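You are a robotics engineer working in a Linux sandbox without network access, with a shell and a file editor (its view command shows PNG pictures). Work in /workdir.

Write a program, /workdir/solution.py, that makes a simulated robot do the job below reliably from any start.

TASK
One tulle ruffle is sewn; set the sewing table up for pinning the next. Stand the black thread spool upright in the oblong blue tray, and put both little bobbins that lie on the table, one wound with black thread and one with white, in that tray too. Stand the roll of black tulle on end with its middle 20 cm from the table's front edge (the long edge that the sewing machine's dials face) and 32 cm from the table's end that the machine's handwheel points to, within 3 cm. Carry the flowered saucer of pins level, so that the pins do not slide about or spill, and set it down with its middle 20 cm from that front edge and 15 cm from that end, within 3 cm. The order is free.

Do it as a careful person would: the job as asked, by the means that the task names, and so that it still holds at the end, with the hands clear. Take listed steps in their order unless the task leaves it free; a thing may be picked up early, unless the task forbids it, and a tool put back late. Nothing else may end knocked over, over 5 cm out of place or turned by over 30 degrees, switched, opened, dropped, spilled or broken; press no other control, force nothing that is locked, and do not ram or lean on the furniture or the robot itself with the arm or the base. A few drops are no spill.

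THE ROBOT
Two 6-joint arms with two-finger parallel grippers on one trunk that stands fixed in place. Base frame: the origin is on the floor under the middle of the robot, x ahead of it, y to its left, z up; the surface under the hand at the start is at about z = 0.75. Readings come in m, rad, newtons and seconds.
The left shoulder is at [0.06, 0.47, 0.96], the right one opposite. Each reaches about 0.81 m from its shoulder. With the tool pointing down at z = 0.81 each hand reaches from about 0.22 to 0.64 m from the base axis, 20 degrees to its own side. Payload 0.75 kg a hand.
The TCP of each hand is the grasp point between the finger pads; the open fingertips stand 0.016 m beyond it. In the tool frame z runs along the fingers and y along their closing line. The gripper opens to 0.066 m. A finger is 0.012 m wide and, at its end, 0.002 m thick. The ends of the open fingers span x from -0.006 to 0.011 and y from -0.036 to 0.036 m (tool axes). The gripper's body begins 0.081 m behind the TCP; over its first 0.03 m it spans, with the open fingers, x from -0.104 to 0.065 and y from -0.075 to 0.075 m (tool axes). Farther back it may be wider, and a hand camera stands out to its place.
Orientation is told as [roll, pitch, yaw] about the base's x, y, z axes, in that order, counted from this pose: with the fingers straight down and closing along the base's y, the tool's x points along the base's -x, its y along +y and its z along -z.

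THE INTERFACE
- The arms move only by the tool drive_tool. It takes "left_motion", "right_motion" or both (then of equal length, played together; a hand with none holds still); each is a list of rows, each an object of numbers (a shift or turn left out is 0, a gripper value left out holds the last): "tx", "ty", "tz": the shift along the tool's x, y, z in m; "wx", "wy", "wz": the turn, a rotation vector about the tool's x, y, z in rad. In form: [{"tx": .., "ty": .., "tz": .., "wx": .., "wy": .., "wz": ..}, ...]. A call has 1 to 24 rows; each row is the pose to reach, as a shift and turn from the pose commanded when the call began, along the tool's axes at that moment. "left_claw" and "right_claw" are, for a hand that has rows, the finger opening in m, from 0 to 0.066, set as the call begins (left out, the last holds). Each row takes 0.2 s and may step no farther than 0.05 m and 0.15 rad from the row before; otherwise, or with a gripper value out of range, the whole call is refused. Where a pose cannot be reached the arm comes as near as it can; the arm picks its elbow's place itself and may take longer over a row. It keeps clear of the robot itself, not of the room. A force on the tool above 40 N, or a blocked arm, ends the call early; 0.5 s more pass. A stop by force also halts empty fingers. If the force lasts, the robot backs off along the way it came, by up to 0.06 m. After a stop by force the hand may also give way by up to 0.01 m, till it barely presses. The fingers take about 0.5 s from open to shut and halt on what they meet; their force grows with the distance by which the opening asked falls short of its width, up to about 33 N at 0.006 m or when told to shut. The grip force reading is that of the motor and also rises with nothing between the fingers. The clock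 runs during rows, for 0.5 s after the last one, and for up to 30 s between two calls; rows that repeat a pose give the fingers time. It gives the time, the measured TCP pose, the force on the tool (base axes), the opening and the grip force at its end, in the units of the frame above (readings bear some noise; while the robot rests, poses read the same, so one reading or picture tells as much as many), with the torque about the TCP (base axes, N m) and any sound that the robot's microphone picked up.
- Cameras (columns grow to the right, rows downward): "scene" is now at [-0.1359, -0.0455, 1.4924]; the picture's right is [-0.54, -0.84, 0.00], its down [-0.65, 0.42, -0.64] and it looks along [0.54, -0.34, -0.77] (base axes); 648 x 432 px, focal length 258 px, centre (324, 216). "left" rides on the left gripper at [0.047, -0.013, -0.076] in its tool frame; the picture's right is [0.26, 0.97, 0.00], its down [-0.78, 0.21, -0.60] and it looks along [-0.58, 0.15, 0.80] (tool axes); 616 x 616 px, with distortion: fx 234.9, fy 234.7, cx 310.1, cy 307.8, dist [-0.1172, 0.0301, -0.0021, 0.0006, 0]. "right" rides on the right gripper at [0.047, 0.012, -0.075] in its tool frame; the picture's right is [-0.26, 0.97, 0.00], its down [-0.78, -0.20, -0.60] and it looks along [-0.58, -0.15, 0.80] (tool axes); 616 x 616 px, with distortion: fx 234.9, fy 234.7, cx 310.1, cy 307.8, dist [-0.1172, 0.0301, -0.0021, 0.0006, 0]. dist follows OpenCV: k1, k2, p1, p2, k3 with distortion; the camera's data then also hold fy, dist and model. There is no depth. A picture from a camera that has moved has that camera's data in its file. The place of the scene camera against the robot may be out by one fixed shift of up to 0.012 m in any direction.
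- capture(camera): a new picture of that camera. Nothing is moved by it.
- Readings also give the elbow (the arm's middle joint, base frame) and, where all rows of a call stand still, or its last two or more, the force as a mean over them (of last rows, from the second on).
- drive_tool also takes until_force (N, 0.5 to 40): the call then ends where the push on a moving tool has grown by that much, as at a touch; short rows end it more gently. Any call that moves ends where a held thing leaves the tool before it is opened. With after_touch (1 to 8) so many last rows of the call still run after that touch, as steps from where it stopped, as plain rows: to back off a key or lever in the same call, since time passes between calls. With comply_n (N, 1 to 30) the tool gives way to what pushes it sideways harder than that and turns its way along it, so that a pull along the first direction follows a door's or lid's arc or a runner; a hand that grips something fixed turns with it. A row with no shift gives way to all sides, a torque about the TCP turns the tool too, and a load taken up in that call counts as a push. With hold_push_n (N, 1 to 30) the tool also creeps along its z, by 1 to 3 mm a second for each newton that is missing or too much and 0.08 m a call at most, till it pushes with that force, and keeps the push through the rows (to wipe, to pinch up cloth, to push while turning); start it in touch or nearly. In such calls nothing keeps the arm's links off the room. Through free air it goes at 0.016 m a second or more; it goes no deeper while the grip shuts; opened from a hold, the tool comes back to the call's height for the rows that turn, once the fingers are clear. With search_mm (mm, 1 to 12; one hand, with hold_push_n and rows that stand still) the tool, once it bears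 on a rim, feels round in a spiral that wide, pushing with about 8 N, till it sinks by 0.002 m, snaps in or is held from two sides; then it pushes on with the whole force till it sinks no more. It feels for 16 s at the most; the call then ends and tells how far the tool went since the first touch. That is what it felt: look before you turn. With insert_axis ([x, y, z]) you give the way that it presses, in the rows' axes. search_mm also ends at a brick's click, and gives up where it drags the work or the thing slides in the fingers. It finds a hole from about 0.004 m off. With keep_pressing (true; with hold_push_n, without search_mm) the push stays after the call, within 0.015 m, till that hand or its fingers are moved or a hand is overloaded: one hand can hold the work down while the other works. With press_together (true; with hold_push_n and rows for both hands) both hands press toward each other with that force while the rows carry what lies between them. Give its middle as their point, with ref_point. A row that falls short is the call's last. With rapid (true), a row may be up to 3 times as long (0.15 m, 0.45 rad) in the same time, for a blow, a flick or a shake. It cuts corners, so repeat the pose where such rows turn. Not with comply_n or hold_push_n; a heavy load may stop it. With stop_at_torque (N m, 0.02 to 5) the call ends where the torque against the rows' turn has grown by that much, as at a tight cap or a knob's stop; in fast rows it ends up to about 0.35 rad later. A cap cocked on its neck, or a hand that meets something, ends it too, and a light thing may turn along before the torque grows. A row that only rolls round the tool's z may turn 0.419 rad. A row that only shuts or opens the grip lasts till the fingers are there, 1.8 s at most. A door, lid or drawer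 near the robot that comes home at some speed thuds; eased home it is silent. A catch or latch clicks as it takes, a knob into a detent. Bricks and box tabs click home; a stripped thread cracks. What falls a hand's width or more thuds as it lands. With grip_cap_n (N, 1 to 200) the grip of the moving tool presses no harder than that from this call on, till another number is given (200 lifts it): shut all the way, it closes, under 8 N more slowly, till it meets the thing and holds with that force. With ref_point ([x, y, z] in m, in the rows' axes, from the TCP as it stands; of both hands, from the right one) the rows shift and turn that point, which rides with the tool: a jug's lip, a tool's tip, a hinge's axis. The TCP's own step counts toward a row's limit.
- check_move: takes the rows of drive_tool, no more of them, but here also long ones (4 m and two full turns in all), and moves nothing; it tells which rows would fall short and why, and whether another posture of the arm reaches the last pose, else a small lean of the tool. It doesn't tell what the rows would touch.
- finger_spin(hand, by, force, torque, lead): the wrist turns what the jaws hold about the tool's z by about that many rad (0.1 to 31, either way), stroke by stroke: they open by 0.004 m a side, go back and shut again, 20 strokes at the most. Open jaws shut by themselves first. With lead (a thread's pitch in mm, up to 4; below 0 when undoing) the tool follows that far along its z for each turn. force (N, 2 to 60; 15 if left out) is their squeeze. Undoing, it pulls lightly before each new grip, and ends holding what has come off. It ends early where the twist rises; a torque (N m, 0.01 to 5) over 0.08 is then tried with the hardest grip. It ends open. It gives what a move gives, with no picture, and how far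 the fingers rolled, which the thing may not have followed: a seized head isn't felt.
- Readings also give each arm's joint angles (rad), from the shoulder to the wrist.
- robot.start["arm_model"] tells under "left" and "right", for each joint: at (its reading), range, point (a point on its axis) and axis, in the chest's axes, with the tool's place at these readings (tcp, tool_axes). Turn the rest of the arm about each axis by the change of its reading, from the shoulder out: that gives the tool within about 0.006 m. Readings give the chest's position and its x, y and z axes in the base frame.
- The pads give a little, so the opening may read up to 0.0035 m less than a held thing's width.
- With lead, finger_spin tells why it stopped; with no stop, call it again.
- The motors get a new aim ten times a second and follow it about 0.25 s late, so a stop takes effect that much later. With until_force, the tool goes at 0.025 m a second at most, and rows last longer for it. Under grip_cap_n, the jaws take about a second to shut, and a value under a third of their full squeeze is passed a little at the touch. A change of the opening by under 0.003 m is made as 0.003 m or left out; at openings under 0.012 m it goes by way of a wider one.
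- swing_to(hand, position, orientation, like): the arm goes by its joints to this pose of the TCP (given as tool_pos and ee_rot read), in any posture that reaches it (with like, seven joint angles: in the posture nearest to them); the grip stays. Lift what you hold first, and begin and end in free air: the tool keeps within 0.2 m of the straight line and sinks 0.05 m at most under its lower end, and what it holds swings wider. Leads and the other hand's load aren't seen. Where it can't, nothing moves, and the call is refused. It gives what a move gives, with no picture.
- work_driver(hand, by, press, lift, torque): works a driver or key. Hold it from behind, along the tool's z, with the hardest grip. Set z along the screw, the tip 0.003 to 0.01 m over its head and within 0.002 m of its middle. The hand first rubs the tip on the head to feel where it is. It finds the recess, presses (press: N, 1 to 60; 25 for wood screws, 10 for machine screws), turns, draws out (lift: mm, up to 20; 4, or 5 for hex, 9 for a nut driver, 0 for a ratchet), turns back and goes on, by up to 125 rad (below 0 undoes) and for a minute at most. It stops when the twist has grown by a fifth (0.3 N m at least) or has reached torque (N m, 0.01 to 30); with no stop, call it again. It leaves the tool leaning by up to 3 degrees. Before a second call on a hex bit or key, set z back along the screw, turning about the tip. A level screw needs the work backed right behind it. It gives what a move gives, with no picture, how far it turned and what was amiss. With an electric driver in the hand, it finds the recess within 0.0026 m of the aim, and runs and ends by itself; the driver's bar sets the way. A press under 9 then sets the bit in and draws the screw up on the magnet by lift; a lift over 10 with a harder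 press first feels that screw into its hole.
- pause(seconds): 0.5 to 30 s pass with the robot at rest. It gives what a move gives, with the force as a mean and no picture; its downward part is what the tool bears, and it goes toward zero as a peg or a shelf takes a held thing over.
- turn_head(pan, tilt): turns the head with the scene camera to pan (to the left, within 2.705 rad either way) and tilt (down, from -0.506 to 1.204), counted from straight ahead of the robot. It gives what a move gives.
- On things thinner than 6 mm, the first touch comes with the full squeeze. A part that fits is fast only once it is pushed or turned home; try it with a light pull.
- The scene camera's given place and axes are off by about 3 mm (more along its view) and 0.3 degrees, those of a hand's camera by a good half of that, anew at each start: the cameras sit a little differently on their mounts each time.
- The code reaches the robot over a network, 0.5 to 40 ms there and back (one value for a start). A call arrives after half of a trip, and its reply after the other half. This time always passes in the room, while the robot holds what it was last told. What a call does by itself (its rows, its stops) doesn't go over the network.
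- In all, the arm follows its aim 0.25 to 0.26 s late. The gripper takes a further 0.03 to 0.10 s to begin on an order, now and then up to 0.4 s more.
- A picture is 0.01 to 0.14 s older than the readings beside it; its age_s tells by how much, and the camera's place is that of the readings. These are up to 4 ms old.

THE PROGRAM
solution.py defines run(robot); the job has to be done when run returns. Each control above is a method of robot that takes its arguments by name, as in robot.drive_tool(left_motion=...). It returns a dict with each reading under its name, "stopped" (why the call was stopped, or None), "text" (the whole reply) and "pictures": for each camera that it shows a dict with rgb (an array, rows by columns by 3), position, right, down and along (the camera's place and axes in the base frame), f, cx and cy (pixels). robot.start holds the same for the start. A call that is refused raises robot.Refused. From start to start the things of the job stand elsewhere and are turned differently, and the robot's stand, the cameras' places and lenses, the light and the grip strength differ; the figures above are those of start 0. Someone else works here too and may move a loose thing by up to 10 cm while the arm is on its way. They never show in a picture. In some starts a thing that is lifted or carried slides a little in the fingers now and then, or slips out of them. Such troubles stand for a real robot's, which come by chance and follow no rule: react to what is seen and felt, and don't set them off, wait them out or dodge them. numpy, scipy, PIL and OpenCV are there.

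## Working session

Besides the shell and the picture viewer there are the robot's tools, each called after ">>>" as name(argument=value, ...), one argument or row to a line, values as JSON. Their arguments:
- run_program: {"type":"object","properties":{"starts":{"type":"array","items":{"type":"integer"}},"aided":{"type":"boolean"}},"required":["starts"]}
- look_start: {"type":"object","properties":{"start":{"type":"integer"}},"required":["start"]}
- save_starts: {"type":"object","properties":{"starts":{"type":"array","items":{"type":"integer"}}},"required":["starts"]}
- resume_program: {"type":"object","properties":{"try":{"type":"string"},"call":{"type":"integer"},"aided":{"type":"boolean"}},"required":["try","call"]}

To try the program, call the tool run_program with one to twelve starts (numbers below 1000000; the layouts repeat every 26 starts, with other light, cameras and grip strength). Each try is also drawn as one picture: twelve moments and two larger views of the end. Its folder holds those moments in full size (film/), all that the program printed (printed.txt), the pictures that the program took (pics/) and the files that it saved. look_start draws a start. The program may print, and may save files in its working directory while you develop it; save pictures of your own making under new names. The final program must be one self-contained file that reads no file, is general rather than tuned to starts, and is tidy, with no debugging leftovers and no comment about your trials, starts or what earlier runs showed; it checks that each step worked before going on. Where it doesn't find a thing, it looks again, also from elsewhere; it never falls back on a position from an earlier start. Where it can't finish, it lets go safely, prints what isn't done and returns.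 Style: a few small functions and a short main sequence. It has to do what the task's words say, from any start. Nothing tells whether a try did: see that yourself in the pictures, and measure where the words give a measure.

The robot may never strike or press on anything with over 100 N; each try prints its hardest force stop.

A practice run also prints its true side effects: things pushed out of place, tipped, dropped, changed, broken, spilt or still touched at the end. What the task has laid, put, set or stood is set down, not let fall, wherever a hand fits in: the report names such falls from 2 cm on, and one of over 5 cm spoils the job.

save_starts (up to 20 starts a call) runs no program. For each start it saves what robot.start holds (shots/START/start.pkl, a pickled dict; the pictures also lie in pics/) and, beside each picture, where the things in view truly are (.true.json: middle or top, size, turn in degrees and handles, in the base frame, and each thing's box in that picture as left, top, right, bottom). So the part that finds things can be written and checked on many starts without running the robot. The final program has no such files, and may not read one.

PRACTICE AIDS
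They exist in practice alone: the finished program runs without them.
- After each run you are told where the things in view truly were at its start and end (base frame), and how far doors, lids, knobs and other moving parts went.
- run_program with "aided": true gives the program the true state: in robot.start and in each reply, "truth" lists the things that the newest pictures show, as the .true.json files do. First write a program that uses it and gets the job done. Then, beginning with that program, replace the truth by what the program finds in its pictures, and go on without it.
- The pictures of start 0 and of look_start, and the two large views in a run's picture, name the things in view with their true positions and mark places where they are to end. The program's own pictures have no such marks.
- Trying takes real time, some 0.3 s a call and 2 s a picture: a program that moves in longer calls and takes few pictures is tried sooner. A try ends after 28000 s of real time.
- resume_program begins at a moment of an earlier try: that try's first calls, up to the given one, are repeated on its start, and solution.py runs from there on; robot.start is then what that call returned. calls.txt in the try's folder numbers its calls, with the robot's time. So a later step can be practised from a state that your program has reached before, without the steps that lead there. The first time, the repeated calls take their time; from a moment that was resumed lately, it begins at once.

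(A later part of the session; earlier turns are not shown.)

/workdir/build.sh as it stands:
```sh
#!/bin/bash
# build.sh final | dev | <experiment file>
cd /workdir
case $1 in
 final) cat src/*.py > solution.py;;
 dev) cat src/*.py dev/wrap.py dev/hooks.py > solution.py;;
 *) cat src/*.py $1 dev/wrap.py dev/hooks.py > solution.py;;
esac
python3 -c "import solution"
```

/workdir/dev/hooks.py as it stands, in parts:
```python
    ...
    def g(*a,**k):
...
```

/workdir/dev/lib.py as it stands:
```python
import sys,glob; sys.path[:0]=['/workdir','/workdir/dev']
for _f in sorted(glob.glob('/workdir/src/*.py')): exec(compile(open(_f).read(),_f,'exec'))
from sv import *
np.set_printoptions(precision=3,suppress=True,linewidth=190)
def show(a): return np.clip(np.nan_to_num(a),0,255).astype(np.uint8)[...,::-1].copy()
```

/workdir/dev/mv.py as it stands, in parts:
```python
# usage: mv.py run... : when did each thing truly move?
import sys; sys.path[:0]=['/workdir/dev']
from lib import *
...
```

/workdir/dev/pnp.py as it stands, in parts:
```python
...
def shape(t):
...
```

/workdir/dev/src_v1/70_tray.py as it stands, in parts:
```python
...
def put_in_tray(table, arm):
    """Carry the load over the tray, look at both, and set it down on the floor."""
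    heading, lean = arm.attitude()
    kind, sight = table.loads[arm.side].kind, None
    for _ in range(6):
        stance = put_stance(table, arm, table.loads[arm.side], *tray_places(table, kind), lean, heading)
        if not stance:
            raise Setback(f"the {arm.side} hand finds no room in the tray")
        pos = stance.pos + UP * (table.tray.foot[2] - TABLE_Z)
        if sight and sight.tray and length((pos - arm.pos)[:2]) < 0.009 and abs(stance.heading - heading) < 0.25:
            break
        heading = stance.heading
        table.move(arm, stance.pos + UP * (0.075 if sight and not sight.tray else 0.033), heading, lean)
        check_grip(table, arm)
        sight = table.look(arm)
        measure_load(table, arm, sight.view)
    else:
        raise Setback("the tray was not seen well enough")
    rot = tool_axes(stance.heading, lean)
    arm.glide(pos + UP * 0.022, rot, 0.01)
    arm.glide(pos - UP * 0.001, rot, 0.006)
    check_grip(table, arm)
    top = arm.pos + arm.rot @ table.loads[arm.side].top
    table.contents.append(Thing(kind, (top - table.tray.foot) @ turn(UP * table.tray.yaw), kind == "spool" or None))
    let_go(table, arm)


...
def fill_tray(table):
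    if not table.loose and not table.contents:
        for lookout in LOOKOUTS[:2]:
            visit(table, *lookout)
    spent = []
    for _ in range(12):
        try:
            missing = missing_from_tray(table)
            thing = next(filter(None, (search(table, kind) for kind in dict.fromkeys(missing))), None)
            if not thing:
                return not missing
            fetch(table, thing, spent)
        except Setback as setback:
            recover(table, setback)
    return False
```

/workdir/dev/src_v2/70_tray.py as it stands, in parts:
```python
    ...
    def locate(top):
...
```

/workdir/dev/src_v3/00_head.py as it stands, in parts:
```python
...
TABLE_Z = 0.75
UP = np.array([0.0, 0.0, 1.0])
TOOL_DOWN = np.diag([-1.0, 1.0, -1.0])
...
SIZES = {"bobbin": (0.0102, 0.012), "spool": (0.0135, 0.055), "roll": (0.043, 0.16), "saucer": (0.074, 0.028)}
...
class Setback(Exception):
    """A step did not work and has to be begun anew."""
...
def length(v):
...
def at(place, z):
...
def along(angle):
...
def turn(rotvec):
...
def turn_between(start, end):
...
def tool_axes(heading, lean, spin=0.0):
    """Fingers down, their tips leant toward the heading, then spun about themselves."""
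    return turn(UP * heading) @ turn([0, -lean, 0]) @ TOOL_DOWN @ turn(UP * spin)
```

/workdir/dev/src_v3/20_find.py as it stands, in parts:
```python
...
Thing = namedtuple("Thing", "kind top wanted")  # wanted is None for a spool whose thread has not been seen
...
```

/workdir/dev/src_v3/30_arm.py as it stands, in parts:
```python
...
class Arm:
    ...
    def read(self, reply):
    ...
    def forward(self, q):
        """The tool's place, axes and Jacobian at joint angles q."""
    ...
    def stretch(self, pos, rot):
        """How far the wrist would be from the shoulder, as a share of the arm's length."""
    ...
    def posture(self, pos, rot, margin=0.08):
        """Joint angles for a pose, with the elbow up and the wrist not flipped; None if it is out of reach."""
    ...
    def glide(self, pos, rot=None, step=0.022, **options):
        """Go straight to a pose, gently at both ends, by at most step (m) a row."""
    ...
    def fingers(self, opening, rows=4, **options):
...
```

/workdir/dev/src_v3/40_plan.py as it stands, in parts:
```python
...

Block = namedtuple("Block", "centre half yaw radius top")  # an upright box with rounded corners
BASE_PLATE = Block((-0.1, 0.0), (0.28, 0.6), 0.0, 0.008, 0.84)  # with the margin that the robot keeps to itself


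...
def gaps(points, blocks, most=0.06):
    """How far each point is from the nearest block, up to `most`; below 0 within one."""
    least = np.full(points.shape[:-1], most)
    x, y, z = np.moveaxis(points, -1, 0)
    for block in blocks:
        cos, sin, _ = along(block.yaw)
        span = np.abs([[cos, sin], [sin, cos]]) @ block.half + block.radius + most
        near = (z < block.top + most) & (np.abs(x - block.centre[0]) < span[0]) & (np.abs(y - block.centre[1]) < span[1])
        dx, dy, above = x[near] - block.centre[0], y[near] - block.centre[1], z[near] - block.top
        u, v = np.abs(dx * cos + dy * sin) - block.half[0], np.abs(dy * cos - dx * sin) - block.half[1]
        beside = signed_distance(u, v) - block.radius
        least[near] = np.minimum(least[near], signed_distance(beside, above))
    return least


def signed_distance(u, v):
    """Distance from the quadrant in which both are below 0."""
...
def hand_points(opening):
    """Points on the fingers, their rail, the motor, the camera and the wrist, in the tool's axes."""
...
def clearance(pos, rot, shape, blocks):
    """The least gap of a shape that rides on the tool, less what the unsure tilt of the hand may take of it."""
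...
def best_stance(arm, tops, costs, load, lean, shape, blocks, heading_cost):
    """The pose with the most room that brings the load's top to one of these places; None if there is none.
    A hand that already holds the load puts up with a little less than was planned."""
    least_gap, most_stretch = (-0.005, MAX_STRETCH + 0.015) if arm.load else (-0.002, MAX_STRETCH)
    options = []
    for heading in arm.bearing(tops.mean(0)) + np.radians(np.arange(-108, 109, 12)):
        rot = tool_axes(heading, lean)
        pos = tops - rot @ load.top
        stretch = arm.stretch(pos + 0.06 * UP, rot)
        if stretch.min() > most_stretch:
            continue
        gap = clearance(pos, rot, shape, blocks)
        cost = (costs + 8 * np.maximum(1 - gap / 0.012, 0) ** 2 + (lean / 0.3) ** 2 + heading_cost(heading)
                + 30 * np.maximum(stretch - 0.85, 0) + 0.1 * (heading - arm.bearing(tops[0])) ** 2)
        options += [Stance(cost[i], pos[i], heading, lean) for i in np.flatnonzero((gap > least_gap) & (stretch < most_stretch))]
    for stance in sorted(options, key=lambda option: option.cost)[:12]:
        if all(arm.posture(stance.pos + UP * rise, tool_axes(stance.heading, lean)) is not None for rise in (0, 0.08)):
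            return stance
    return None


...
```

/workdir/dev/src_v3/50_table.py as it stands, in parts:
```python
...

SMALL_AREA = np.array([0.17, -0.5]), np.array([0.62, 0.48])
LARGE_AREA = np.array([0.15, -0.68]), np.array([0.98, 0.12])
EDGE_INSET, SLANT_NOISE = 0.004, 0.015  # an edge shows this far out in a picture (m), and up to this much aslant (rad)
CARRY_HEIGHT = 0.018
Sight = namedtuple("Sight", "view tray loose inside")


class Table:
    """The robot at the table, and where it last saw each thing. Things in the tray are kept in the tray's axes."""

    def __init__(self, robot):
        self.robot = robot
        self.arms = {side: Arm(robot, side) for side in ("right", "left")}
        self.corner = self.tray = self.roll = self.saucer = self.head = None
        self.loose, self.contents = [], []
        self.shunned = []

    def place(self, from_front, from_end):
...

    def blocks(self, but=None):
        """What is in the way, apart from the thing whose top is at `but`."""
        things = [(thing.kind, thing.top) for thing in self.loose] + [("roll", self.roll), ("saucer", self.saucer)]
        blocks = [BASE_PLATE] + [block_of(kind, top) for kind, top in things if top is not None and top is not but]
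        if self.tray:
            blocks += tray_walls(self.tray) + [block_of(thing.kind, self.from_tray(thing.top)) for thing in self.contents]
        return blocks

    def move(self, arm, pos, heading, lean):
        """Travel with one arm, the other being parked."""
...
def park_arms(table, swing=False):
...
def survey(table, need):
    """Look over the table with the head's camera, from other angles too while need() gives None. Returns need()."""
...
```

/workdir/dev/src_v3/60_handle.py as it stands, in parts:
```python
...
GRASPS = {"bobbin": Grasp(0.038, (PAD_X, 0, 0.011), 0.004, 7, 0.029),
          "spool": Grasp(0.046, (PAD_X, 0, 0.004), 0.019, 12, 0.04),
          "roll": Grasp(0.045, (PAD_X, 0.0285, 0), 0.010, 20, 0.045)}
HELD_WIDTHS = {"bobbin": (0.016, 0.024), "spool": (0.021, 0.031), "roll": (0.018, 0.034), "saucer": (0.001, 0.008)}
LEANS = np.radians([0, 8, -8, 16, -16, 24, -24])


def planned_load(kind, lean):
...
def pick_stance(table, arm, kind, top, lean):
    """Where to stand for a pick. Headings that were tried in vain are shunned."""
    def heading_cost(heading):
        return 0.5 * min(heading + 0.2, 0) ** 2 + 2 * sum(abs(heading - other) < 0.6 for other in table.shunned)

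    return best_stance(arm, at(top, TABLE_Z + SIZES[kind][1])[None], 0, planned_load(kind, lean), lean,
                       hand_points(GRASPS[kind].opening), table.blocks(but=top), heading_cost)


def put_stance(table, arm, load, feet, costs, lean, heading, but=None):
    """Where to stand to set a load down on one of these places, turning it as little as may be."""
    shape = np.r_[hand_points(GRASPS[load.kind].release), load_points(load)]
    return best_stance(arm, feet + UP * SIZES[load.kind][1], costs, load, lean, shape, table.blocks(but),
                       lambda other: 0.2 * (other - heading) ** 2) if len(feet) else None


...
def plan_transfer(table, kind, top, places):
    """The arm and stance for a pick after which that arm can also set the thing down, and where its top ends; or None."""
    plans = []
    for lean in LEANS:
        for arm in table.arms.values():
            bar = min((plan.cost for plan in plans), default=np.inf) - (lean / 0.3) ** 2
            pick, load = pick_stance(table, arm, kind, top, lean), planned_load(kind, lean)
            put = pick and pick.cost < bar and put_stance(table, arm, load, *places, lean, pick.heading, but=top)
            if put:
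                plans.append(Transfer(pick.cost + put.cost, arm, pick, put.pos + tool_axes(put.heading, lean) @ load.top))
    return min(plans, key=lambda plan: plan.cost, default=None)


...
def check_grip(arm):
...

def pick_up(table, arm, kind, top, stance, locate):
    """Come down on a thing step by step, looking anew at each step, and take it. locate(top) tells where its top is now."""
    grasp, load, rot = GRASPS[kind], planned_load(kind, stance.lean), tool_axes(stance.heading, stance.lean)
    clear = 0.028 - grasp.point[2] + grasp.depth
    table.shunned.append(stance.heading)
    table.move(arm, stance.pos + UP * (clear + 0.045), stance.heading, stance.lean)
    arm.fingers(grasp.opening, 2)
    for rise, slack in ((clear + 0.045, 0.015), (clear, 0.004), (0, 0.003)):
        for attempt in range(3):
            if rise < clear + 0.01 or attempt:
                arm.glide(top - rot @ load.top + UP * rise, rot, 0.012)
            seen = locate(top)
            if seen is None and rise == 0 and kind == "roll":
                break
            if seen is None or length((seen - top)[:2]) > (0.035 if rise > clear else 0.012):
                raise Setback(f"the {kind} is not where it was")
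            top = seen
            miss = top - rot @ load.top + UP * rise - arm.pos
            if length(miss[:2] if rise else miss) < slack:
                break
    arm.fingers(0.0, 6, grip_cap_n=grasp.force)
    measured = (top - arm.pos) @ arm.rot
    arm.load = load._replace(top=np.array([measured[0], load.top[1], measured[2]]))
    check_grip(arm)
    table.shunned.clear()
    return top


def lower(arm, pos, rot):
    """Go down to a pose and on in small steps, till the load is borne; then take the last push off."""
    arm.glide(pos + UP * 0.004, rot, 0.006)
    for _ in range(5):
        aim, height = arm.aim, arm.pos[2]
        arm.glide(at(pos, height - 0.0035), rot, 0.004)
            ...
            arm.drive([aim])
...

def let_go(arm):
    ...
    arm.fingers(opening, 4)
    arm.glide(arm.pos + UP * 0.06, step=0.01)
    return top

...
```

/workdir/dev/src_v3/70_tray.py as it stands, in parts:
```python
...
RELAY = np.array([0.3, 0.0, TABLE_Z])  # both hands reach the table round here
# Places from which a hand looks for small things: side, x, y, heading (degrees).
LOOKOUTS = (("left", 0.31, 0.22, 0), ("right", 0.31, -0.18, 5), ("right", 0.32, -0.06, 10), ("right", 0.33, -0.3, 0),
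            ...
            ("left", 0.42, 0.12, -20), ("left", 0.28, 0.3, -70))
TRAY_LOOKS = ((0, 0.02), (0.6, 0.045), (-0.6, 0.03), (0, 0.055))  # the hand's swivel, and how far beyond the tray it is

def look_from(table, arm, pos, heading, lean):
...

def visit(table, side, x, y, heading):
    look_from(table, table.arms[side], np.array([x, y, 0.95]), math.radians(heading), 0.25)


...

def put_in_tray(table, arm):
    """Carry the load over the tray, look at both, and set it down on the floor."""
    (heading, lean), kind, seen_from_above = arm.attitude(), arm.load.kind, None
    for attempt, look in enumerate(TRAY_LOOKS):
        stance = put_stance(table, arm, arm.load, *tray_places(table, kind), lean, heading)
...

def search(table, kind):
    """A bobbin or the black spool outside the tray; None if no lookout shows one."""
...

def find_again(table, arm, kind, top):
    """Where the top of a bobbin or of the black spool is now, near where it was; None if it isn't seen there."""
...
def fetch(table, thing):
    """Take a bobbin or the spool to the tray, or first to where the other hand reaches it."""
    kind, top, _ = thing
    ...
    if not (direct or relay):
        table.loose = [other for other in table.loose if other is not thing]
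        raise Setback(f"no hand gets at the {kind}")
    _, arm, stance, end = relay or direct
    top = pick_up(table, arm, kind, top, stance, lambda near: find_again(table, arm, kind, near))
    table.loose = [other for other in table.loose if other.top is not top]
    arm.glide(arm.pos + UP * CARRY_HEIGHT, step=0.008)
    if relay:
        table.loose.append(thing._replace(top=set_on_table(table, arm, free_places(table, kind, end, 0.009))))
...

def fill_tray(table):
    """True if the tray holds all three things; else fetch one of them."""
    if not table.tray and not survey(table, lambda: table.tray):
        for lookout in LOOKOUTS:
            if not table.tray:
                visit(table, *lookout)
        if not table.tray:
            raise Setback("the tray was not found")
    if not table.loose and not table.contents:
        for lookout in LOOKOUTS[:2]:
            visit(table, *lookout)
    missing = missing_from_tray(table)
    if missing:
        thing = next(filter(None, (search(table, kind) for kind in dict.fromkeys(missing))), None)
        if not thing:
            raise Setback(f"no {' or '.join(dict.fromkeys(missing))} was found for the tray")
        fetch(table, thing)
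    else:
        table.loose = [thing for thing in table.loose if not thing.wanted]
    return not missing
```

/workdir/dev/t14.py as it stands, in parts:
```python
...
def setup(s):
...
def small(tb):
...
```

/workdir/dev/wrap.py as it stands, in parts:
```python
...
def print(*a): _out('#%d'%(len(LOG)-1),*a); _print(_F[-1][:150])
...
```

```bash
cd /workdir; cat > dev/sub.py <<'E'
def sub(f,a,b):
    f='/workdir/'+(f if '/' in f else 'src/'+f); s=open(f).read(); assert s.count(a)==1,(f,a,s.count(a))
    open(f,'w').write(s.replace(a,b))
def cut(f,a,b,new=''):
    f='/workdir/src/'+f; s=open(f).read(); i=s.index(a); j=s.index(b,i) if b else len(s)
    open(f,'w').write(s[:i]+new+s[j:])
E
python3 - <<'E'
import sys; sys.path[:0]=['/workdir/dev']
from sub import *
sub('40_plan.py','''Block = namedtuple("Block", "centre half yaw radius top")  # an upright box with rounded corners
BASE_PLATE = Block((-0.1, 0.0), (0.28, 0.6), 0.0, 0.008, 0.84)  # with the margin that the robot keeps to itself
''','''Block = namedtuple("Block", "centre half yaw radius top bottom", defaults=[0.0])  # an upright box with rounded corners
BASE_PLATE = Block((-0.1, 0.0), (0.28, 0.6), 0.0, 0.008, 0.84)  # with the margin that the robot keeps to itself
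OVERHANG = BASE_PLATE._replace(bottom=0.772)  # fingertips that come in aslant fit under its edge
''')
sub('40_plan.py','''        dx, dy, above = x[near] - block.centre[0], y[near] - block.centre[1], z[near] - block.top
''','''        dx, dy = x[near] - block.centre[0], y[near] - block.centre[1]
''')
sub('40_plan.py','''signed_distance(beside, above))''','''signed_distance(beside, np.maximum(z[near] - block.top, block.bottom - z[near])))''')
sub('40_plan.py','''        stretch = arm.stretch(pos + 0.06 * UP, rot)
''','''        stretch = np.maximum(arm.stretch(pos + 0.06 * UP, rot), arm.stretch(pos + 0.06 * backward(rot), rot))
''')
sub('40_plan.py','''        if all(arm.posture(stance.pos + UP * rise, tool_axes(stance.heading, lean)) is not None for rise in (0, 0.08)):
''','''        rot = tool_axes(stance.heading, lean)
        if all(arm.posture(stance.pos + backward(rot) * rise, rot) is not None for rise in (0, 0.08)):
''')
sub('00_head.py','''    return turn(UP * heading) @ turn([0, -lean, 0]) @ TOOL_DOWN @ turn(UP * spin)
''','''    return turn(UP * heading) @ turn([0, -lean, 0]) @ TOOL_DOWN @ turn(UP * spin)


def backward(rot):
    """The shift back along the fingers that raises the tool by 1."""
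    return rot[:, 2] / rot[2, 2]
''')
sub('50_table.py','''    def blocks(self, but=None):''','''    def blocks(self, but=None, plate=BASE_PLATE):''')
sub('50_table.py','''blocks = [BASE_PLATE] + [''','''blocks = [plate] + [''')
sub('50_table.py','''        self.shunned = []
''','''        self.shunned, self.lookouts = [], itertools.cycle(LOOKOUTS)
''')
sub('50_table.py','''CARRY_HEIGHT = 0.018
''','''CARRY_HEIGHT = 0.018
# Poses from which a hand looks for small things: side, x, y, heading and lean (degrees). The first three give an overview.
LOOKOUTS = (("left", 0.31, 0.22, 0, 8), ("left", 0.3, 0.06, 0, 0), ("right", 0.3, -0.16, 0, 0), ("right", 0.3, -0.06, 40, 0),
            ("right", 0.26, -0.12, 80, -15), ("right", 0.45, -0.2, 20, 15), ("right", 0.33, -0.3, 0, 0),
            ("left", 0.3, 0.12, -80, -15), ("left", 0.34, 0.18, -80, 15), ("left", 0.34, 0.18, -40, -15),
            ("left", 0.42, 0.24, 40, -15), ("left", 0.34, 0.33, 0, 0))
''')
sub('50_table.py','''SMALL_AREA = np.array([0.17, -0.5])''','''SMALL_AREA = np.array([0.15, -0.5])''')
cut('70_tray.py','# Places from which a hand looks','TRAY_LOOKS =')
sub('70_tray.py','''def visit(table, side, x, y, heading):
    look_from(table, table.arms[side], np.array([x, y, 0.95]), math.radians(heading), 0.25)
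''','''def look_out(table, need, most=len(LOOKOUTS)):
    """Go from one lookout to the next while need() gives None. Returns need()."""
    for _ in range(most):
        if need() is None:
            side, x, y, *attitude = next(table.lookouts)
            look_from(table, table.arms[side], np.array([x, y, 0.95]), *np.radians(attitude))
    return need()
''')
cut('70_tray.py','def search(','def find_again')
sub('70_tray.py','''    if not table.tray and not survey(table, lambda: table.tray):
        for lookout in LOOKOUTS:
            if not table.tray:
                visit(table, *lookout)
        if not table.tray:
            raise Setback("the tray was not found")
    if not table.loose and not table.contents:
        for lookout in LOOKOUTS[:2]:
            visit(table, *lookout)
''','''    if not table.loose and not table.contents:
        look_out(table, lambda: None, 3)
    if not (table.tray or survey(table, lambda: table.tray) or look_out(table, lambda: table.tray)):
        raise Setback("the tray was not found")
''')
sub('70_tray.py','''        thing = next(filter(None, (search(table, kind) for kind in dict.fromkeys(missing))), None)
        if not thing:
            raise Setback(f"no {' or '.join(dict.fromkeys(missing))} was found for the tray")
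''','''        thing = look_out(table, lambda: first_loose(table, missing[:1])) or first_loose(table, missing)
        if not thing:
            raise Setback(f"no {missing[0]} was found for the tray")
''')
sub('70_tray.py','''def fill_tray(table):''','''def first_loose(table, kinds):
    return next((thing for thing in table.loose if thing.kind in kinds and thing.wanted), None)


def fill_tray(table):''')
sub('70_tray.py','''    arm.glide(arm.pos + UP * CARRY_HEIGHT, step=0.008)
''','''    arm.glide(arm.pos + backward(arm.rot) * CARRY_HEIGHT, step=0.008)
''')
sub('60_handle.py','''LEANS = np.radians([0, 8, -8, 16, -16, 24, -24])
''','''LEANS, STEEP_LEANS = np.radians([0, 8, -8, 16, -16, 24, -24]), np.radians([-32, -40])
''')
sub('60_handle.py','''    for lean in LEANS:
''','''    for lean in LEANS if kind == "roll" else np.r_[LEANS, STEEP_LEANS]:
''')
sub('60_handle.py','''table.blocks(but=top), heading_cost)''','''table.blocks(top, OVERHANG), heading_cost)''')
cut('60_handle.py','def pick_up(','def lower(','''def come_down(arm, load, top, rot, stops, locate):
    """Come down on a thing along the fingers, looking anew at each stop. Returns where its top is."""
    for rise, slack, most in stops:
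        for attempt in range(3):
            if rise < stops[0][0] or attempt:
                arm.glide(top - rot @ load.top + backward(rot) * rise, rot, 0.012)
            seen = locate(top)
            moved = np.inf if seen is None else length((seen - top)[:2])
            if load.kind == "roll" and rise == 0 and moved > 0.03:  # the finger in its core hides it
                break
            if moved > most:
                raise Setback(f"the {load.kind} is not where it was")
            top = seen
            miss = top - rot @ load.top - arm.pos
            if length(miss - backward(rot) * miss[2] if rise else miss) < slack:
                break
    return top


def pick_up(table, arm, kind, top, stance, locate):
    """Take a thing; locate(top) tells where its top is now. If it is gone, back off and look from a little farther."""
    grasp, load, rot = GRASPS[kind], planned_load(kind, stance.lean), tool_axes(stance.heading, stance.lean)
    clear = 0.028 - grasp.point[2] + grasp.depth
    stops = ((clear + 0.045, 0.015, 0.035), (clear, 0.004, 0.012), (0, 0.003, 0.012))  # height, slack, most it may have moved
    above = stance.pos + backward(rot) * stops[0][0]
    table.shunned.append(stance.heading)
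    table.move(arm, above, stance.heading, stance.lean)
    arm.fingers(grasp.opening, 2)
    try:
        top = come_down(arm, load, top, rot, stops, locate)
    except Setback:
        arm.glide(arm.pos + backward(rot) * (above[2] - arm.pos[2]), step=0.012)
        arm.glide(arm.pos + 0.03 * (UP + along(stance.heading)), opening=0.066)
        locate(top)
        raise
    arm.fingers(0.0, 6, grip_cap_n=grasp.force)
    measured = (top - arm.pos) @ arm.rot
    arm.load = load._replace(top=np.array([measured[0], load.top[1], measured[2]]))
    check_grip(arm)
    table.shunned.clear()
    return top


''')
sub('60_handle.py','''    arm.glide(arm.pos + UP * 0.06, step=0.01)
''','''    arm.glide(arm.pos + backward(arm.rot) * 0.06, step=0.01)
''')
E
grep -n "visit\|search(" src/*.py dev/hooks.py; ./build.sh dev; cp /tmp/o0 /tmp/p0; cp /tmp/o1 /tmp/p1; (python3 dev/t14.py 0 > /tmp/o0 & python3 dev/t14.py 1 > /tmp/o1; wait); diff <(sort -n /tmp/p0 /tmp/p1 | sed 's/ [0-9]*s$//') <(sort -n /tmp/o0 /tmp/o1| sed 's/ [0-9]*s$//') | grep '^>' | cut -c1-200
cat > dev/t34.py <<'E'
from t14 import *
tb=setup(25)
for x in (0.2,0.19,0.183,0.175):
  o=[]
  for y in (-0.2,-0.05,0.0,0.08):
    th=Thing('bobbin',np.array([x,y,.762]),True); tb.loose=[th,Thing('spool',np.array([.31,.248,.805]),False)]; tb.contents=[]
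    o.append(small(tb)[0])
  print(x,' | '.join(o))
E
python3 dev/t34.py
```

```text
> 2 r h-4 l-8 c4.7 [ 0 30] | r h53 l8 c4.4 [  0 -30] | l h-21 l8 c3.1 [9 0] | ROLL r h-18 l8 c1.3 | [45. 75.]
> 3 l h6 l-8 c3.0 [  0 -30] | l h-46 l16 c6.2 [ 0 30] | l h-12 l0 c2.3 [-9  0] | ROLL r h-18 l8 c2.0 | [52. 75.]
> 7 l h-80 l0 c3.1 [  0 -30] | l h12 l-8 c7.5 [ 0 30] | l h-10 l0 c2.4 [-9  0] | ROLL r h6 l8 c0.5 | [45. 75.]
> 18 l h-4 l-8 c4.1 [  0 -30] | l h1 l-8 c5.4 [ 0 30] | l h0 l0 c2.5 [-9  0] | ROLL r h26 l0 c0.0 | [45. 75.]
> 25 r h1 l-8 c9.0 [  6 -21] | l h-6 l-8 c1.0 [-3 21] | ROLL r h18 l0 c0.0 | [45. 75.]
0.2 r h2 l-24 c14.0 [  3 -18] | r h0 l-24 c13.4 [  3 -18] | l h-1 l-24 c10.7 [ -3 -30] | l h1 l-24 c9.5 [ -3 -30]
0.19 r h4 l-40 c29.3 RELAY r h4 l-40 c21.2 [300 -40] > r h60 l8 c3.6 [  0 -30] | r h0 l-32 c25.0 RELAY r h0 l-32 c17.6 [300 -40] > r h60 l8 c3.6 [  0 -30] | NONE | l h0 l-32 c20.0 [ -3 -30]
0.183 NONE | NONE | NONE | NONE
0.175 NONE | NONE | NONE | NONE
```

```bash
cd /workdir; grep -c "backward(" src/*.py; grep -n "OVERHANG" src/*.py | cut -c1-150; ./build.sh dev && echo built
cat > dev/t35.py <<'E'
from t14 import *
for lean in (-24,-32,-40,-48,-56):
    lean=math.radians(lean); rot=tool_axes(0,lean); load=planned_load('bobbin',lean); shape=hand_points(0.038)
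    o=[]
    for x in (0.2,0.19,0.183,0.175):
        pos=np.array([x,0,.762])-rot@load.top; P=pos+shape@rot.T
        o.append('%.1f/%.1f'%(1e3*gaps(P,[OVERHANG]).min(),1e3*clearance(pos,rot,shape,[OVERHANG])))
    print(round(math.degrees(lean)),o,'lowest hand point %.4f'%P[:,2].min(),'lowest body %.3f'%P[shape[:,2]<-0.075,2].min())
E
python3 dev/t35.py
```

```text
src/00_head.py:1
src/10_view.py:0
src/20_find.py:0
src/30_arm.py:0
src/40_plan.py:2
src/50_table.py:0
src/60_handle.py:5
src/70_tray.py:1
src/80_large.py:0
src/90_main.py:0
src/40_plan.py:6:OVERHANG = BASE_PLATE._replace(bottom=0.772)  # fingertips that come in aslant fit under its edge
src/60_handle.py:26:                       hand_points(GRASPS[kind].opening), table.blocks(top, OVERHANG), heading_cost)
built
-24 ['8.7/7.2', '-1.1/-2.7', '-6.5/-8.3', '-13.2/-15.4'] lowest hand point 0.7528 lowest body 0.803
-32 ['9.5/8.1', '0.6/-0.9', '-3.2/-5.0', '-11.2/-13.0'] lowest hand point 0.7530 lowest body 0.784
-40 ['9.7/8.3', '2.6/1.0', '-2.5/-4.0', '-7.9/-9.7'] lowest hand point 0.7532 lowest body 0.764
-48 ['10.3/8.8', '3.8/2.4', '-2.5/-4.1', '-4.8/-6.6'] lowest hand point 0.7442 lowest body 0.744
-56 ['10.1/8.7', '3.3/1.8', '-0.6/-2.2', '-2.5/-4.1'] lowest hand point 0.7246 lowest body 0.725
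```

```bash
cd /workdir; python3 - <<'E'
import sys; sys.path[:0]=['/workdir/dev']
from sub import *
sub('60_handle.py','''LEANS, STEEP_LEANS = np.radians([0, 8, -8, 16, -16, 24, -24]), np.radians([-32, -40])
''','''LEANS = np.radians([0, 8, -8, 16, -16, 24, -24, -32])  # the last one only to reach under the base plate's edge
''')
sub('60_handle.py','''    for lean in LEANS if kind == "roll" else np.r_[LEANS, STEEP_LEANS]:
''','''    for lean in LEANS if kind == "bobbin" else LEANS[:-1]:
''')
E
./build.sh dev; python3 dev/t34.py
```

```text
0.2 r h2 l-24 c14.0 [  3 -18] | r h0 l-24 c13.4 [  3 -18] | l h-1 l-24 c10.7 [ -3 -30] | l h1 l-24 c9.5 [ -3 -30]
0.19 NONE | r h0 l-32 c25.0 RELAY r h0 l-32 c17.6 [300 -40] > r h60 l8 c3.6 [  0 -30] | NONE | l h0 l-32 c20.0 [ -3 -30]
0.183 NONE | NONE | NONE | NONE
0.175 NONE | NONE | NONE | NONE
```

>>> resume_program(
  try="020_start77",
  call=110,
  aided=true,
)

```text
start 77: the program ran to its end; ended at 975 s after 318 calls; force stops 0; side effects: none; picture: runs/021_start77/film.png
truly, at the start (base frame, m): thread spool middle [0.226, 0.082, 0.777], turned -45.0 degrees; bobbin tray top [0.34, 0.04, 0.752], turned -22.0 degrees; wound bobbin middle [0.23, -0.153, 0.756], turned -154.0 degrees; tulle roll middle [0.49, -0.326, 0.83], turned 131.0 degrees; sewing table front strip top [0.26, 0.298, 0.75], turned -90.0 degrees; flowered saucer middle [0.671, -0.364, 0.764], turned 126.0 degrees; bobbin tray middle [0.34, 0.04, 0.758], turned -22.0 degrees; gathered tulle ruffle middle [0.543, -0.029, 0.78], its own corners [[0.497, -0.117, 0.751], [0.504, 0.058, 0.786], [0.504, 0.068, 0.812], [0.496, -0.09, 0.816]], 44% lying open; thread spool middle [0.31, 0.248, 0.777], turned -90.0 degrees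; reverse lever middle [0.776, 0.061, 0.976], slid to -0.0 (shut 0.0, open 0.012); speed slider middle [0.78, 0.005, 0.959], slid to 0.022 (shut 0.022, open 0.044); stitch length dial middle [0.773, -0.131, 0.971], turned to 60.0 degrees (shut 0.0, open 180.0); start stop button middle [0.782, 0.133, 0.973], slid to -0.0 (shut 0.0, open 0.002)
truly, at the end (base frame, m): thread spool middle [0.226, 0.082, 0.777], turned -45.0 degrees; bobbin tray top [0.34, 0.04, 0.752], turned -22.0 degrees; wound bobbin middle [0.325, 0.009, 0.76], turned 15.0 degrees; tulle roll middle [0.315, -0.2, 0.83], turned 135.0 degrees; sewing table front strip top [0.26, 0.298, 0.75], turned -90.0 degrees; flowered saucer middle [0.311, -0.376, 0.764], turned 171.0 degrees; sewing pin middle [0.288, -0.385, 0.757], turned -61.0 degrees; sewing pin middle [0.298, -0.368, 0.757], turned -56.0 degrees; sewing pin middle [0.305, -0.367, 0.757], turned 130.0 degrees; sewing pin middle [0.306, -0.363, 0.757], turned 130.0 degrees; thread spool middle [0.31, 0.248, 0.777], turned -90.0 degrees
truly, parts that move: reverse lever slides from 0 (shut) to 12 (open) mm: -0 at the start, -0 to -0 on the way, -0 at the end; speed slider slides from 22 (shut) to 44 (open) mm: 22 at the start, 22 to 22 on the way, 22 at the end; stitch length dial turns from 0 (shut) to 180 (open) degrees: 60 at the start, 60 to 60 on the way, 60 at the end; start stop button slides from 0 (shut) to 2 (open) mm: -0 at the start, -0 to -0 on the way, -0 at the end; accessory drawer slides from 0 (shut) to 48 (open) mm: 0 at the start, 0 to 0 on the way, 0 at the end; stitch pattern dial turns from 0 (shut) to 180 (open) degrees: 0 at the start, 0 to 0 on the way, 0 at the end; bobbin cover slides from 0 (shut) to 34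 (open) mm: 0 at the start, 0 to 0 on the way, 0 at the end; power switch turns from -14 (shut) to 14 (open) degrees: 14 at the start, 14 to 14 on the way, 14 at the end
#20 Setback: no hand gets at the bobbin
#28 Setback: no hand gets at the bobbin
#56 Setback: no hand gets at the bobbin
#66 Setback: no hand gets at the bobbin
#94 Setback: no hand gets at the bobbin
#104 Setback: no hand gets at the bobbin
#132 Setback: no hand gets at the bobbin
#201 Setback: no hand gets at the bobbin
#229 Setback: no hand gets at the bobbin
#239 Setback: no hand gets at the bobbin
#267 Setback: no hand gets at the bobbin
#277 Setback: no hand gets at the bobbin
#305 Setback: no hand gets at the bobbin
#315 Setback: no hand gets at the bobbin
#318 Not done: bobbins and spool into the tray
```

```bash
cd /workdir; head -40 runs/021_start77/trace.txt | cut -c1-190
cat > dev/x2.py <<'E'


def run(robot):
    table = Table(robot); arm = table.arms['right']; park_arms(table, True)
    table.move(arm, np.array([0.26,-0.3,0.87]), 0, math.radians(-32))
    for lean in (-24,-32):
        rot = tool_axes(0, math.radians(lean)); load = planned_load('bobbin', math.radians(lean))
        for x in (0.195,0.19,0.185,0.18,0.175,0.17):
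            pos0, rot0, _ = arm.forward(arm.aim); rows=[]
            for rise in (0.06,0):
                pos = np.array([x,-0.3,0.762]) - rot @ load.top + backward(rot)*rise
                rows.append(dict(zip(("tx","ty","tz","wx","wy","wz"), np.r_[(pos-pos0)@rot0, turn_between(rot0,rot)@rot0].tolist())))
            _print(lean, x, robot.check_move(right_motion=rows)['text'][:260].replace('\n',' '))
E
./build.sh dev/x2.py
```

```text
#3-4 survey roll [ 506 -334  910]e[16 -8  0] saucer [ 689 -372  778]e[18 -8  0] tray [354  37 750]
#3-8 find_corner [ 132 -532  750] 0.0 e[ 12 -12   0]
#10 look l tcp[309 220 951] tray None | s[297 243 808]e[-13  -5   3] | in 
#12 look l tcp[300  61 949] tray [326  37 750]e[-14  -3   0] | sY[294 240 807]e[-16  -8   3] s[215  78 815]e[-11  -4  11] | in b[ -3 -33  20]
#16 look r tcp[ 298 -166  950] tray None | b[ 185 -199  772]e[-7  8 10] | in 
#20 look l tcp[344  32 875] tray [332  38 750]e[-8 -2  0] |  | in b[ -3 -33  22]
#20 Setback: no hand gets at the bobbin
#22 look l tcp[352  30 879] tray [332  38 750]e[-8 -2  0] |  | in b[ -2 -33  24]
#26 look r tcp[299 -60 951] tray [338  41 750]e[-2  1  0] | sK[226  83 814]e[ 0  1 10] | in b[ -3 -37  22]
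#28 look r tcp[ 262 -118  949] tray None | b[ 183 -202  771]e[-9  5  9] sK[229  79 814]e[ 3 -3  9] | in 
#28 Setback: no hand gets at the bobbin
#32 look l tcp[357  36 880] tray [332  37 750]e[-8 -3  0] |  | in b[ -2 -33  24]
#36 look r tcp[ 451 -204  950] tray None |  | in 
#38 look r tcp[ 330 -300  952] tray None |  | in 
#41 look l tcp[300 118 948] tray [321  34 750]e[-19  -6   0] | sY[291 242 806]e[-19  -6   2] | in b[ -3 -31  22]
#43 look l tcp[340 180 949] tray None | sK[222  74 826]e[-4 -8 21] | in 
#45 look l tcp[339 180 951] tray None | sY[296 237 811]e[-14 -11   6] sK[218  73 826]e[-8 -9 21] | in 
#47 look l tcp[422 240 950] tray None | sY[307 235 818]e[ -3 -13  14] | in 
#49 look l tcp[341 330 950] tray None | sY[305 236 816]e[ -5 -12  11] | in 
#51 look l tcp[308 220 951] tray None | sY[297 243 808]e[-13  -5   3] | in 
#53 look l tcp[300  61 947] tray [326  37 750]e[-14  -3   0] | sY[294 240 808]e[-16  -8   3] sK[216  79 815]e[-10  -3  11] | in b[ -3 -33  22]
#56 look r tcp[ 298 -160  950] tray None | b[ 185 -199  771]e[-7  8  9] | in 
#56 Setback: no hand gets at the bobbin
#60 look l tcp[343  31 876] tray [332  37 750]e[-8 -3  0] |  | in b[ -3 -33  24]
#64 look r tcp[300 -60 951] tray [338  41 750]e[-2  1  0] | sK[226  83 814]e[ 0  1 10] | in b[ -2 -37  20]
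#66 look r tcp[ 261 -119  950] tray None | b[ 184 -201  773]e[-8  6 11] sK[229  79 814]e[ 3 -3 10] | in 
#66 Setback: no hand gets at the bobbin
#70 look l tcp[356  39 881] tray [332  37 750]e[-8 -3  0] |  | in b[ -2 -32  24]
#74 look r tcp[ 451 -200  948] tray None |  | in 
#76 look r tcp[ 330 -299  951] tray None |  | in 
#79 look l tcp[303 122 950] tray [321  35 750]e[-19  -5   0] | sY[291 242 806]e[-19  -6   2] | in b[ -3 -32  21]
#81 look l tcp[341 179 950] tray None | sK[222  74 826]e[-4 -8 21] | in 
#83 look l tcp[340 182 951] tray None | sY[296 237 811]e[-14 -11   6] sK[218  73 826]e[-8 -9 22] | in 
#85 look l tcp[421 239 950] tray None | sY[308 235 819]e[ -2 -13  14] | in 
#87 look l tcp[340 331 952] tray None | sY[305 237 817]e[ -5 -11  12] | in 
#89 look l tcp[307 221 950] tray None | sY[297 243 809]e[-13  -5   4] | in 
#91 look l tcp[301  60 948] tray [326  37 750]e[-14  -3   0] | sY[294 240 808]e[-16  -8   3] sK[216  79 815]e[-10  -3  11] | in b[ -3 -33  21]
#94 look r tcp[ 302 -161  949] tray None | b[ 185 -199  772]e[-7  8 10] | in 
#94 Setback: no hand gets at the bobbin
#98 look l tcp[344  32 881] tray [332  37 750]e[-8 -3  0] |  | in b[ -3 -33  24]
```

>>> resume_program(
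  try="020_start77",
  call=110,
  aided=true,
)

```text
start 77: the program ran to its end; ended at 245 s after 15 calls; force stops 0; side effects: none; picture: runs/022_start77/film.png
truly, at the start (base frame, m): thread spool middle [0.226, 0.082, 0.777], turned -45.0 degrees; bobbin tray top [0.34, 0.04, 0.752], turned -22.0 degrees; wound bobbin middle [0.23, -0.153, 0.756], turned -154.0 degrees; tulle roll middle [0.49, -0.326, 0.83], turned 131.0 degrees; sewing table front strip top [0.26, 0.298, 0.75], turned -90.0 degrees; flowered saucer middle [0.671, -0.364, 0.764], turned 126.0 degrees; bobbin tray middle [0.34, 0.04, 0.758], turned -22.0 degrees; gathered tulle ruffle middle [0.543, -0.029, 0.78], its own corners [[0.497, -0.117, 0.751], [0.504, 0.058, 0.786], [0.504, 0.068, 0.812], [0.496, -0.09, 0.816]], 44% lying open; thread spool middle [0.31, 0.248, 0.777], turned -90.0 degrees; reverse lever middle [0.776, 0.061, 0.976], slid to -0.0 (shut 0.0, open 0.012); speed slider middle [0.78, 0.005, 0.959], slid to 0.022 (shut 0.022, open 0.044); stitch length dial middle [0.773, -0.131, 0.971], turned to 60.0 degrees (shut 0.0, open 180.0); start stop button middle [0.782, 0.133, 0.973], slid to -0.0 (shut 0.0, open 0.002)
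truly, at the end (base frame, m): thread spool middle [0.226, 0.082, 0.777], turned -45.0 degrees; bobbin tray top [0.34, 0.04, 0.752], turned -22.0 degrees; wound bobbin middle [0.192, -0.207, 0.756], turned -144.0 degrees; wound bobbin middle [0.325, 0.009, 0.76], turned 15.0 degrees; tulle roll middle [0.49, -0.326, 0.83], turned 131.0 degrees; sewing table front strip top [0.26, 0.298, 0.75], turned -90.0 degrees; bobbin tray middle [0.34, 0.04, 0.758], turned -22.0 degrees; thread spool middle [0.31, 0.248, 0.777], turned -90.0 degrees; gathered tulle ruffle middle [0.543, -0.029, 0.78], its own corners [[0.497, -0.117, 0.751], [0.504, 0.058, 0.786], [0.504, 0.068, 0.812], [0.496, -0.09, 0.816]], 44% lying open
truly, parts that move: reverse lever slides from 0 (shut) to 12 (open) mm: -0 at the start, -0 to -0 on the way, -0 at the end; speed slider slides from 22 (shut) to 44 (open) mm: 22 at the start, 22 to 22 on the way, 22 at the end; stitch length dial turns from 0 (shut) to 180 (open) degrees: 60 at the start, 60 to 60 on the way, 60 at the end; start stop button slides from 0 (shut) to 2 (open) mm: -0 at the start, -0 to -0 on the way, -0 at the end
-24 0.195 every row is in reach
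-24 0.19 every row is in reach
-24 0.185 every row is in reach
-24 0.18 every row is in reach
-24 0.175 right hand would fall short: row 2 (row 2: the arm would meet the robot's body; short by 0.022 m and 0.0 rad; no clear posture reaches the last pose from here)
-24 0.17 right hand would fall short: row 2 (row 2: the arm would meet the robot's body; short by 0.035 m and 0.0 rad; no clear posture reaches the last pose from here)
-32 0.195 every row is in reach
-32 0.19 every row is in reach
-32 0.185 every row is in reach
-32 0.18 every row is in reach
-32 0.175 right hand would fall short: row 2 (row 2: the arm would meet the robot's body; short by 0.018 m and 0.0 rad; no clear posture reaches the last pose from here)
-32 0.17 right hand would fall short: row 2 (row 2: the arm would meet the robot's body; short by 0.027 m and 0.0 rad; no clear posture reaches the last pose from here)
```

```bash
cd /workdir; cat > dev/x2.py <<'E'


def run(robot):
    table = Table(robot); arm = table.arms['right']; park_arms(table, True)
    table.move(arm, np.array([0.28,-0.3,0.9]), 0, 0)
    pos0, rot0, _ = arm.forward(arm.aim)
    def ok(x,y,z,h,lean):
        rot = tool_axes(math.radians(h), math.radians(lean)); load = planned_load('bobbin', math.radians(lean)); rows=[]
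        for rise in (0.12,0):
            pos = np.array([x,y,z]) - rot @ load.top + backward(rot)*rise
            rows.append(dict(zip(("tx","ty","tz","wx","wy","wz"), np.r_[(pos-pos0)@rot0, turn_between(rot0,rot)@rot0].tolist())))
        return 'every row' in robot.check_move(right_motion=rows)['text']
    for y,z,h,lean in [(-.3,.762,0,l) for l in (0,-8,-16,-24,-32)]+[(-.1,.762,0,-24),(-.2,.762,0,-24),(-.2,.762,12,-24),(-.2,.762,90,0),(-.3,.79,0,-24),(-.3,.82,0,-24),(-.3,.835,0,-24)]:
        lo,hi=0.14,0.268
        for _ in range(7):
            m=(lo+hi)/2
            if ok(m,y,z,h,lean): hi=m
            else: lo=m
        rot = tool_axes(math.radians(h), math.radians(lean)); load = planned_load('bobbin', math.radians(lean))
        P=np.array([hi,y,z])-rot@load.top+hand_points(arm.width)@rot.T; g=gaps(P,[BASE_PLATE._replace(radius=0,top=0.833)]); i=g.argmin()
        _print(y,z,h,lean,'xmin %.3f'%hi,'w%.3f'%arm.width,'gap %.1f'%(1e3*g.min()),P[i].round(3))
E
./build.sh dev/x2.py
```

```text
(no output)
```

>>> resume_program(
  try="020_start77",
  call=110,
  aided=true,
)

```text
start 77: the program ran to its end; ended at 246 s after 87 calls; force stops 0; side effects: none; picture: runs/023_start77/film.png
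truly, at the start (base frame, m): thread spool middle [0.226, 0.082, 0.777], turned -45.0 degrees; bobbin tray top [0.34, 0.04, 0.752], turned -22.0 degrees; wound bobbin middle [0.23, -0.153, 0.756], turned -154.0 degrees; tulle roll middle [0.49, -0.326, 0.83], turned 131.0 degrees; sewing table front strip top [0.26, 0.298, 0.75], turned -90.0 degrees; flowered saucer middle [0.671, -0.364, 0.764], turned 126.0 degrees; bobbin tray middle [0.34, 0.04, 0.758], turned -22.0 degrees; gathered tulle ruffle middle [0.543, -0.029, 0.78], its own corners [[0.497, -0.117, 0.751], [0.504, 0.058, 0.786], [0.504, 0.068, 0.812], [0.496, -0.09, 0.816]], 44% lying open; thread spool middle [0.31, 0.248, 0.777], turned -90.0 degrees; reverse lever middle [0.776, 0.061, 0.976], slid to -0.0 (shut 0.0, open 0.012); speed slider middle [0.78, 0.005, 0.959], slid to 0.022 (shut 0.022, open 0.044); stitch length dial middle [0.773, -0.131, 0.971], turned to 60.0 degrees (shut 0.0, open 180.0); start stop button middle [0.782, 0.133, 0.973], slid to -0.0 (shut 0.0, open 0.002)
truly, at the end (base frame, m): thread spool middle [0.226, 0.082, 0.777], turned -45.0 degrees; bobbin tray top [0.34, 0.04, 0.752], turned -22.0 degrees; wound bobbin middle [0.192, -0.207, 0.756], turned -144.0 degrees; wound bobbin middle [0.325, 0.009, 0.76], turned 15.0 degrees; tulle roll middle [0.49, -0.326, 0.83], turned 131.0 degrees; sewing table front strip top [0.26, 0.298, 0.75], turned -90.0 degrees; flowered saucer middle [0.671, -0.364, 0.764], turned 126.0 degrees; bobbin tray middle [0.34, 0.04, 0.758], turned -22.0 degrees; gathered tulle ruffle middle [0.543, -0.029, 0.78], its own corners [[0.497, -0.117, 0.751], [0.504, 0.058, 0.786], [0.504, 0.068, 0.812], [0.496, -0.09, 0.816]], 44% lying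 open; thread spool middle [0.31, 0.248, 0.777], turned -90.0 degrees
truly, parts that move: reverse lever slides from 0 (shut) to 12 (open) mm: -0 at the start, -0 to -0 on the way, -0 at the end; speed slider slides from 22 (shut) to 44 (open) mm: 22 at the start, 22 to 22 on the way, 22 at the end; stitch length dial turns from 0 (shut) to 180 (open) degrees: 60 at the start, 60 to 60 on the way, 60 at the end; start stop button slides from 0 (shut) to 2 (open) mm: -0 at the start, -0 to -0 on the way, -0 at the end
-0.3 0.762 0 0 xmin 0.202 w0.038 gap -2.0 [ 0.178 -0.319  0.824]
-0.3 0.762 0 -8 xmin 0.192 w0.038 gap -2.6 [ 0.177 -0.319  0.827]
-0.3 0.762 0 -16 xmin 0.183 w0.038 gap -3.7 [ 0.176 -0.319  0.756]
-0.3 0.762 0 -24 xmin 0.180 w0.038 gap -7.1 [ 0.173 -0.319  0.757]
-0.3 0.762 0 -32 xmin 0.177 w0.038 gap -10.3 [ 0.17  -0.319  0.759]
-0.1 0.762 0 -24 xmin 0.180 w0.038 gap -7.1 [ 0.173 -0.119  0.757]
-0.2 0.762 0 -24 xmin 0.180 w0.038 gap -7.1 [ 0.173 -0.219  0.757]
-0.2 0.762 12 -24 xmin 0.184 w0.038 gap -7.3 [ 0.173 -0.181  0.757]
-0.2 0.762 90 0 xmin 0.226 w0.038 gap 3.0 [ 0.183 -0.176  0.824]
-0.3 0.79 0 -24 xmin 0.185 w0.038 gap -2.1 [ 0.178 -0.319  0.785]
-0.3 0.82 0 -24 xmin 0.185 w0.038 gap -2.1 [ 0.178 -0.319  0.815]
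-0.3 0.835 0 -24 xmin 0.185 w0.038 gap -2.1 [ 0.178 -0.319  0.83 ]
```

```bash
cd /workdir; python3 - <<'E'
import sys; sys.path[:0]=['/workdir/dev']
from sub import *
sub('40_plan.py','''OVERHANG = BASE_PLATE._replace(bottom=0.772)  # fingertips that come in aslant fit under its edge
''','''BARE_PLATE = BASE_PLATE._replace(radius=0.0, bottom=0.78)  # as a last resort, slanting fingertips fit under its edge
''')
cut('60_handle.py','    return best_stance(arm, at(top','def put_stance','''    tops, load, shape = at(top, TABLE_Z + SIZES[kind][1])[None], planned_load(kind, lean), hand_points(GRASPS[kind].opening)
    return (best_stance(arm, tops, 0, load, lean, shape, table.blocks(top), heading_cost)
            or best_stance(arm, tops, 15, load, lean, shape, table.blocks(top, BARE_PLATE), heading_cost))


''')
sub('70_tray.py','''    """Take a bobbin or the spool to the tray, or first to where the other hand reaches it."""''',
'''    """Take a bobbin or the spool to the tray, or first to where the other hand reaches it. False if no hand can."""''')
sub('70_tray.py','''        table.loose = [other for other in table.loose if other is not thing]
        raise Setback(f"no hand gets at the {kind}")
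''','''        return False
''')
sub('70_tray.py','''    else:
        put_in_tray(table, arm)
''','''    else:
        put_in_tray(table, arm)
    return True
''')
cut('70_tray.py','def first_loose','def fill_tray','''def loose_of(table, kind):
    return [thing for thing in table.loose if thing.kind == kind and thing.wanted]


''')
cut('70_tray.py','    if missing:\n',None,'''    if missing:
        look_out(table, lambda: loose_of(table, missing[0]) or None)
        if any(fetch(table, thing) for kind in dict.fromkeys(missing) for thing in loose_of(table, kind)):
            return False
    table.loose = [thing for thing in table.loose if not thing.wanted]
    if missing:
        raise Setback(f"no {missing[0]} was found that a hand gets at")
    return True
''')
E
./build.sh dev; sed -i 's/(0.2,0.19,0.183,0.175)/(0.21,0.2,0.19,0.183,0.178)/' dev/t34.py; python3 dev/t34.py
```

```text
0.21 r h0 l-16 c9.4 [  9 -24] | r h-1 l-16 c9.5 [  9 -24] | l h0 l-16 c6.2 [  0 -30] | l h3 l-16 c5.7 [  0 -30]
0.2 r h2 l-16 c15.6 [  9 -24] | r h0 l-16 c13.9 [  9 -24] | l h-1 l-16 c11.3 [  0 -30] | l h1 l-16 c11.1 [  0 -30]
0.19 r h4 l-24 c30.2 [  3 -18] | r h0 l-24 c28.8 [  3 -18] | l h-2 l-24 c26.4 [ -3 -30] | l h0 l-24 c24.5 [ -3 -30]
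0.183 r h5 l-32 c38.1 RELAY r h5 l-32 c30.7 [300 -40] > r h60 l8 c3.6 [  0 -30] | r h1 l-32 c35.6 RELAY r h1 l-32 c28.2 [300 -40] > r h60 l8 c3.6 [  0 -30] | l h-3 l-32 c33.8 [ -3 -30] | l h0 l-32 c30.2 [ -3 -30]
0.178 NONE | NONE | NONE | NONE
```

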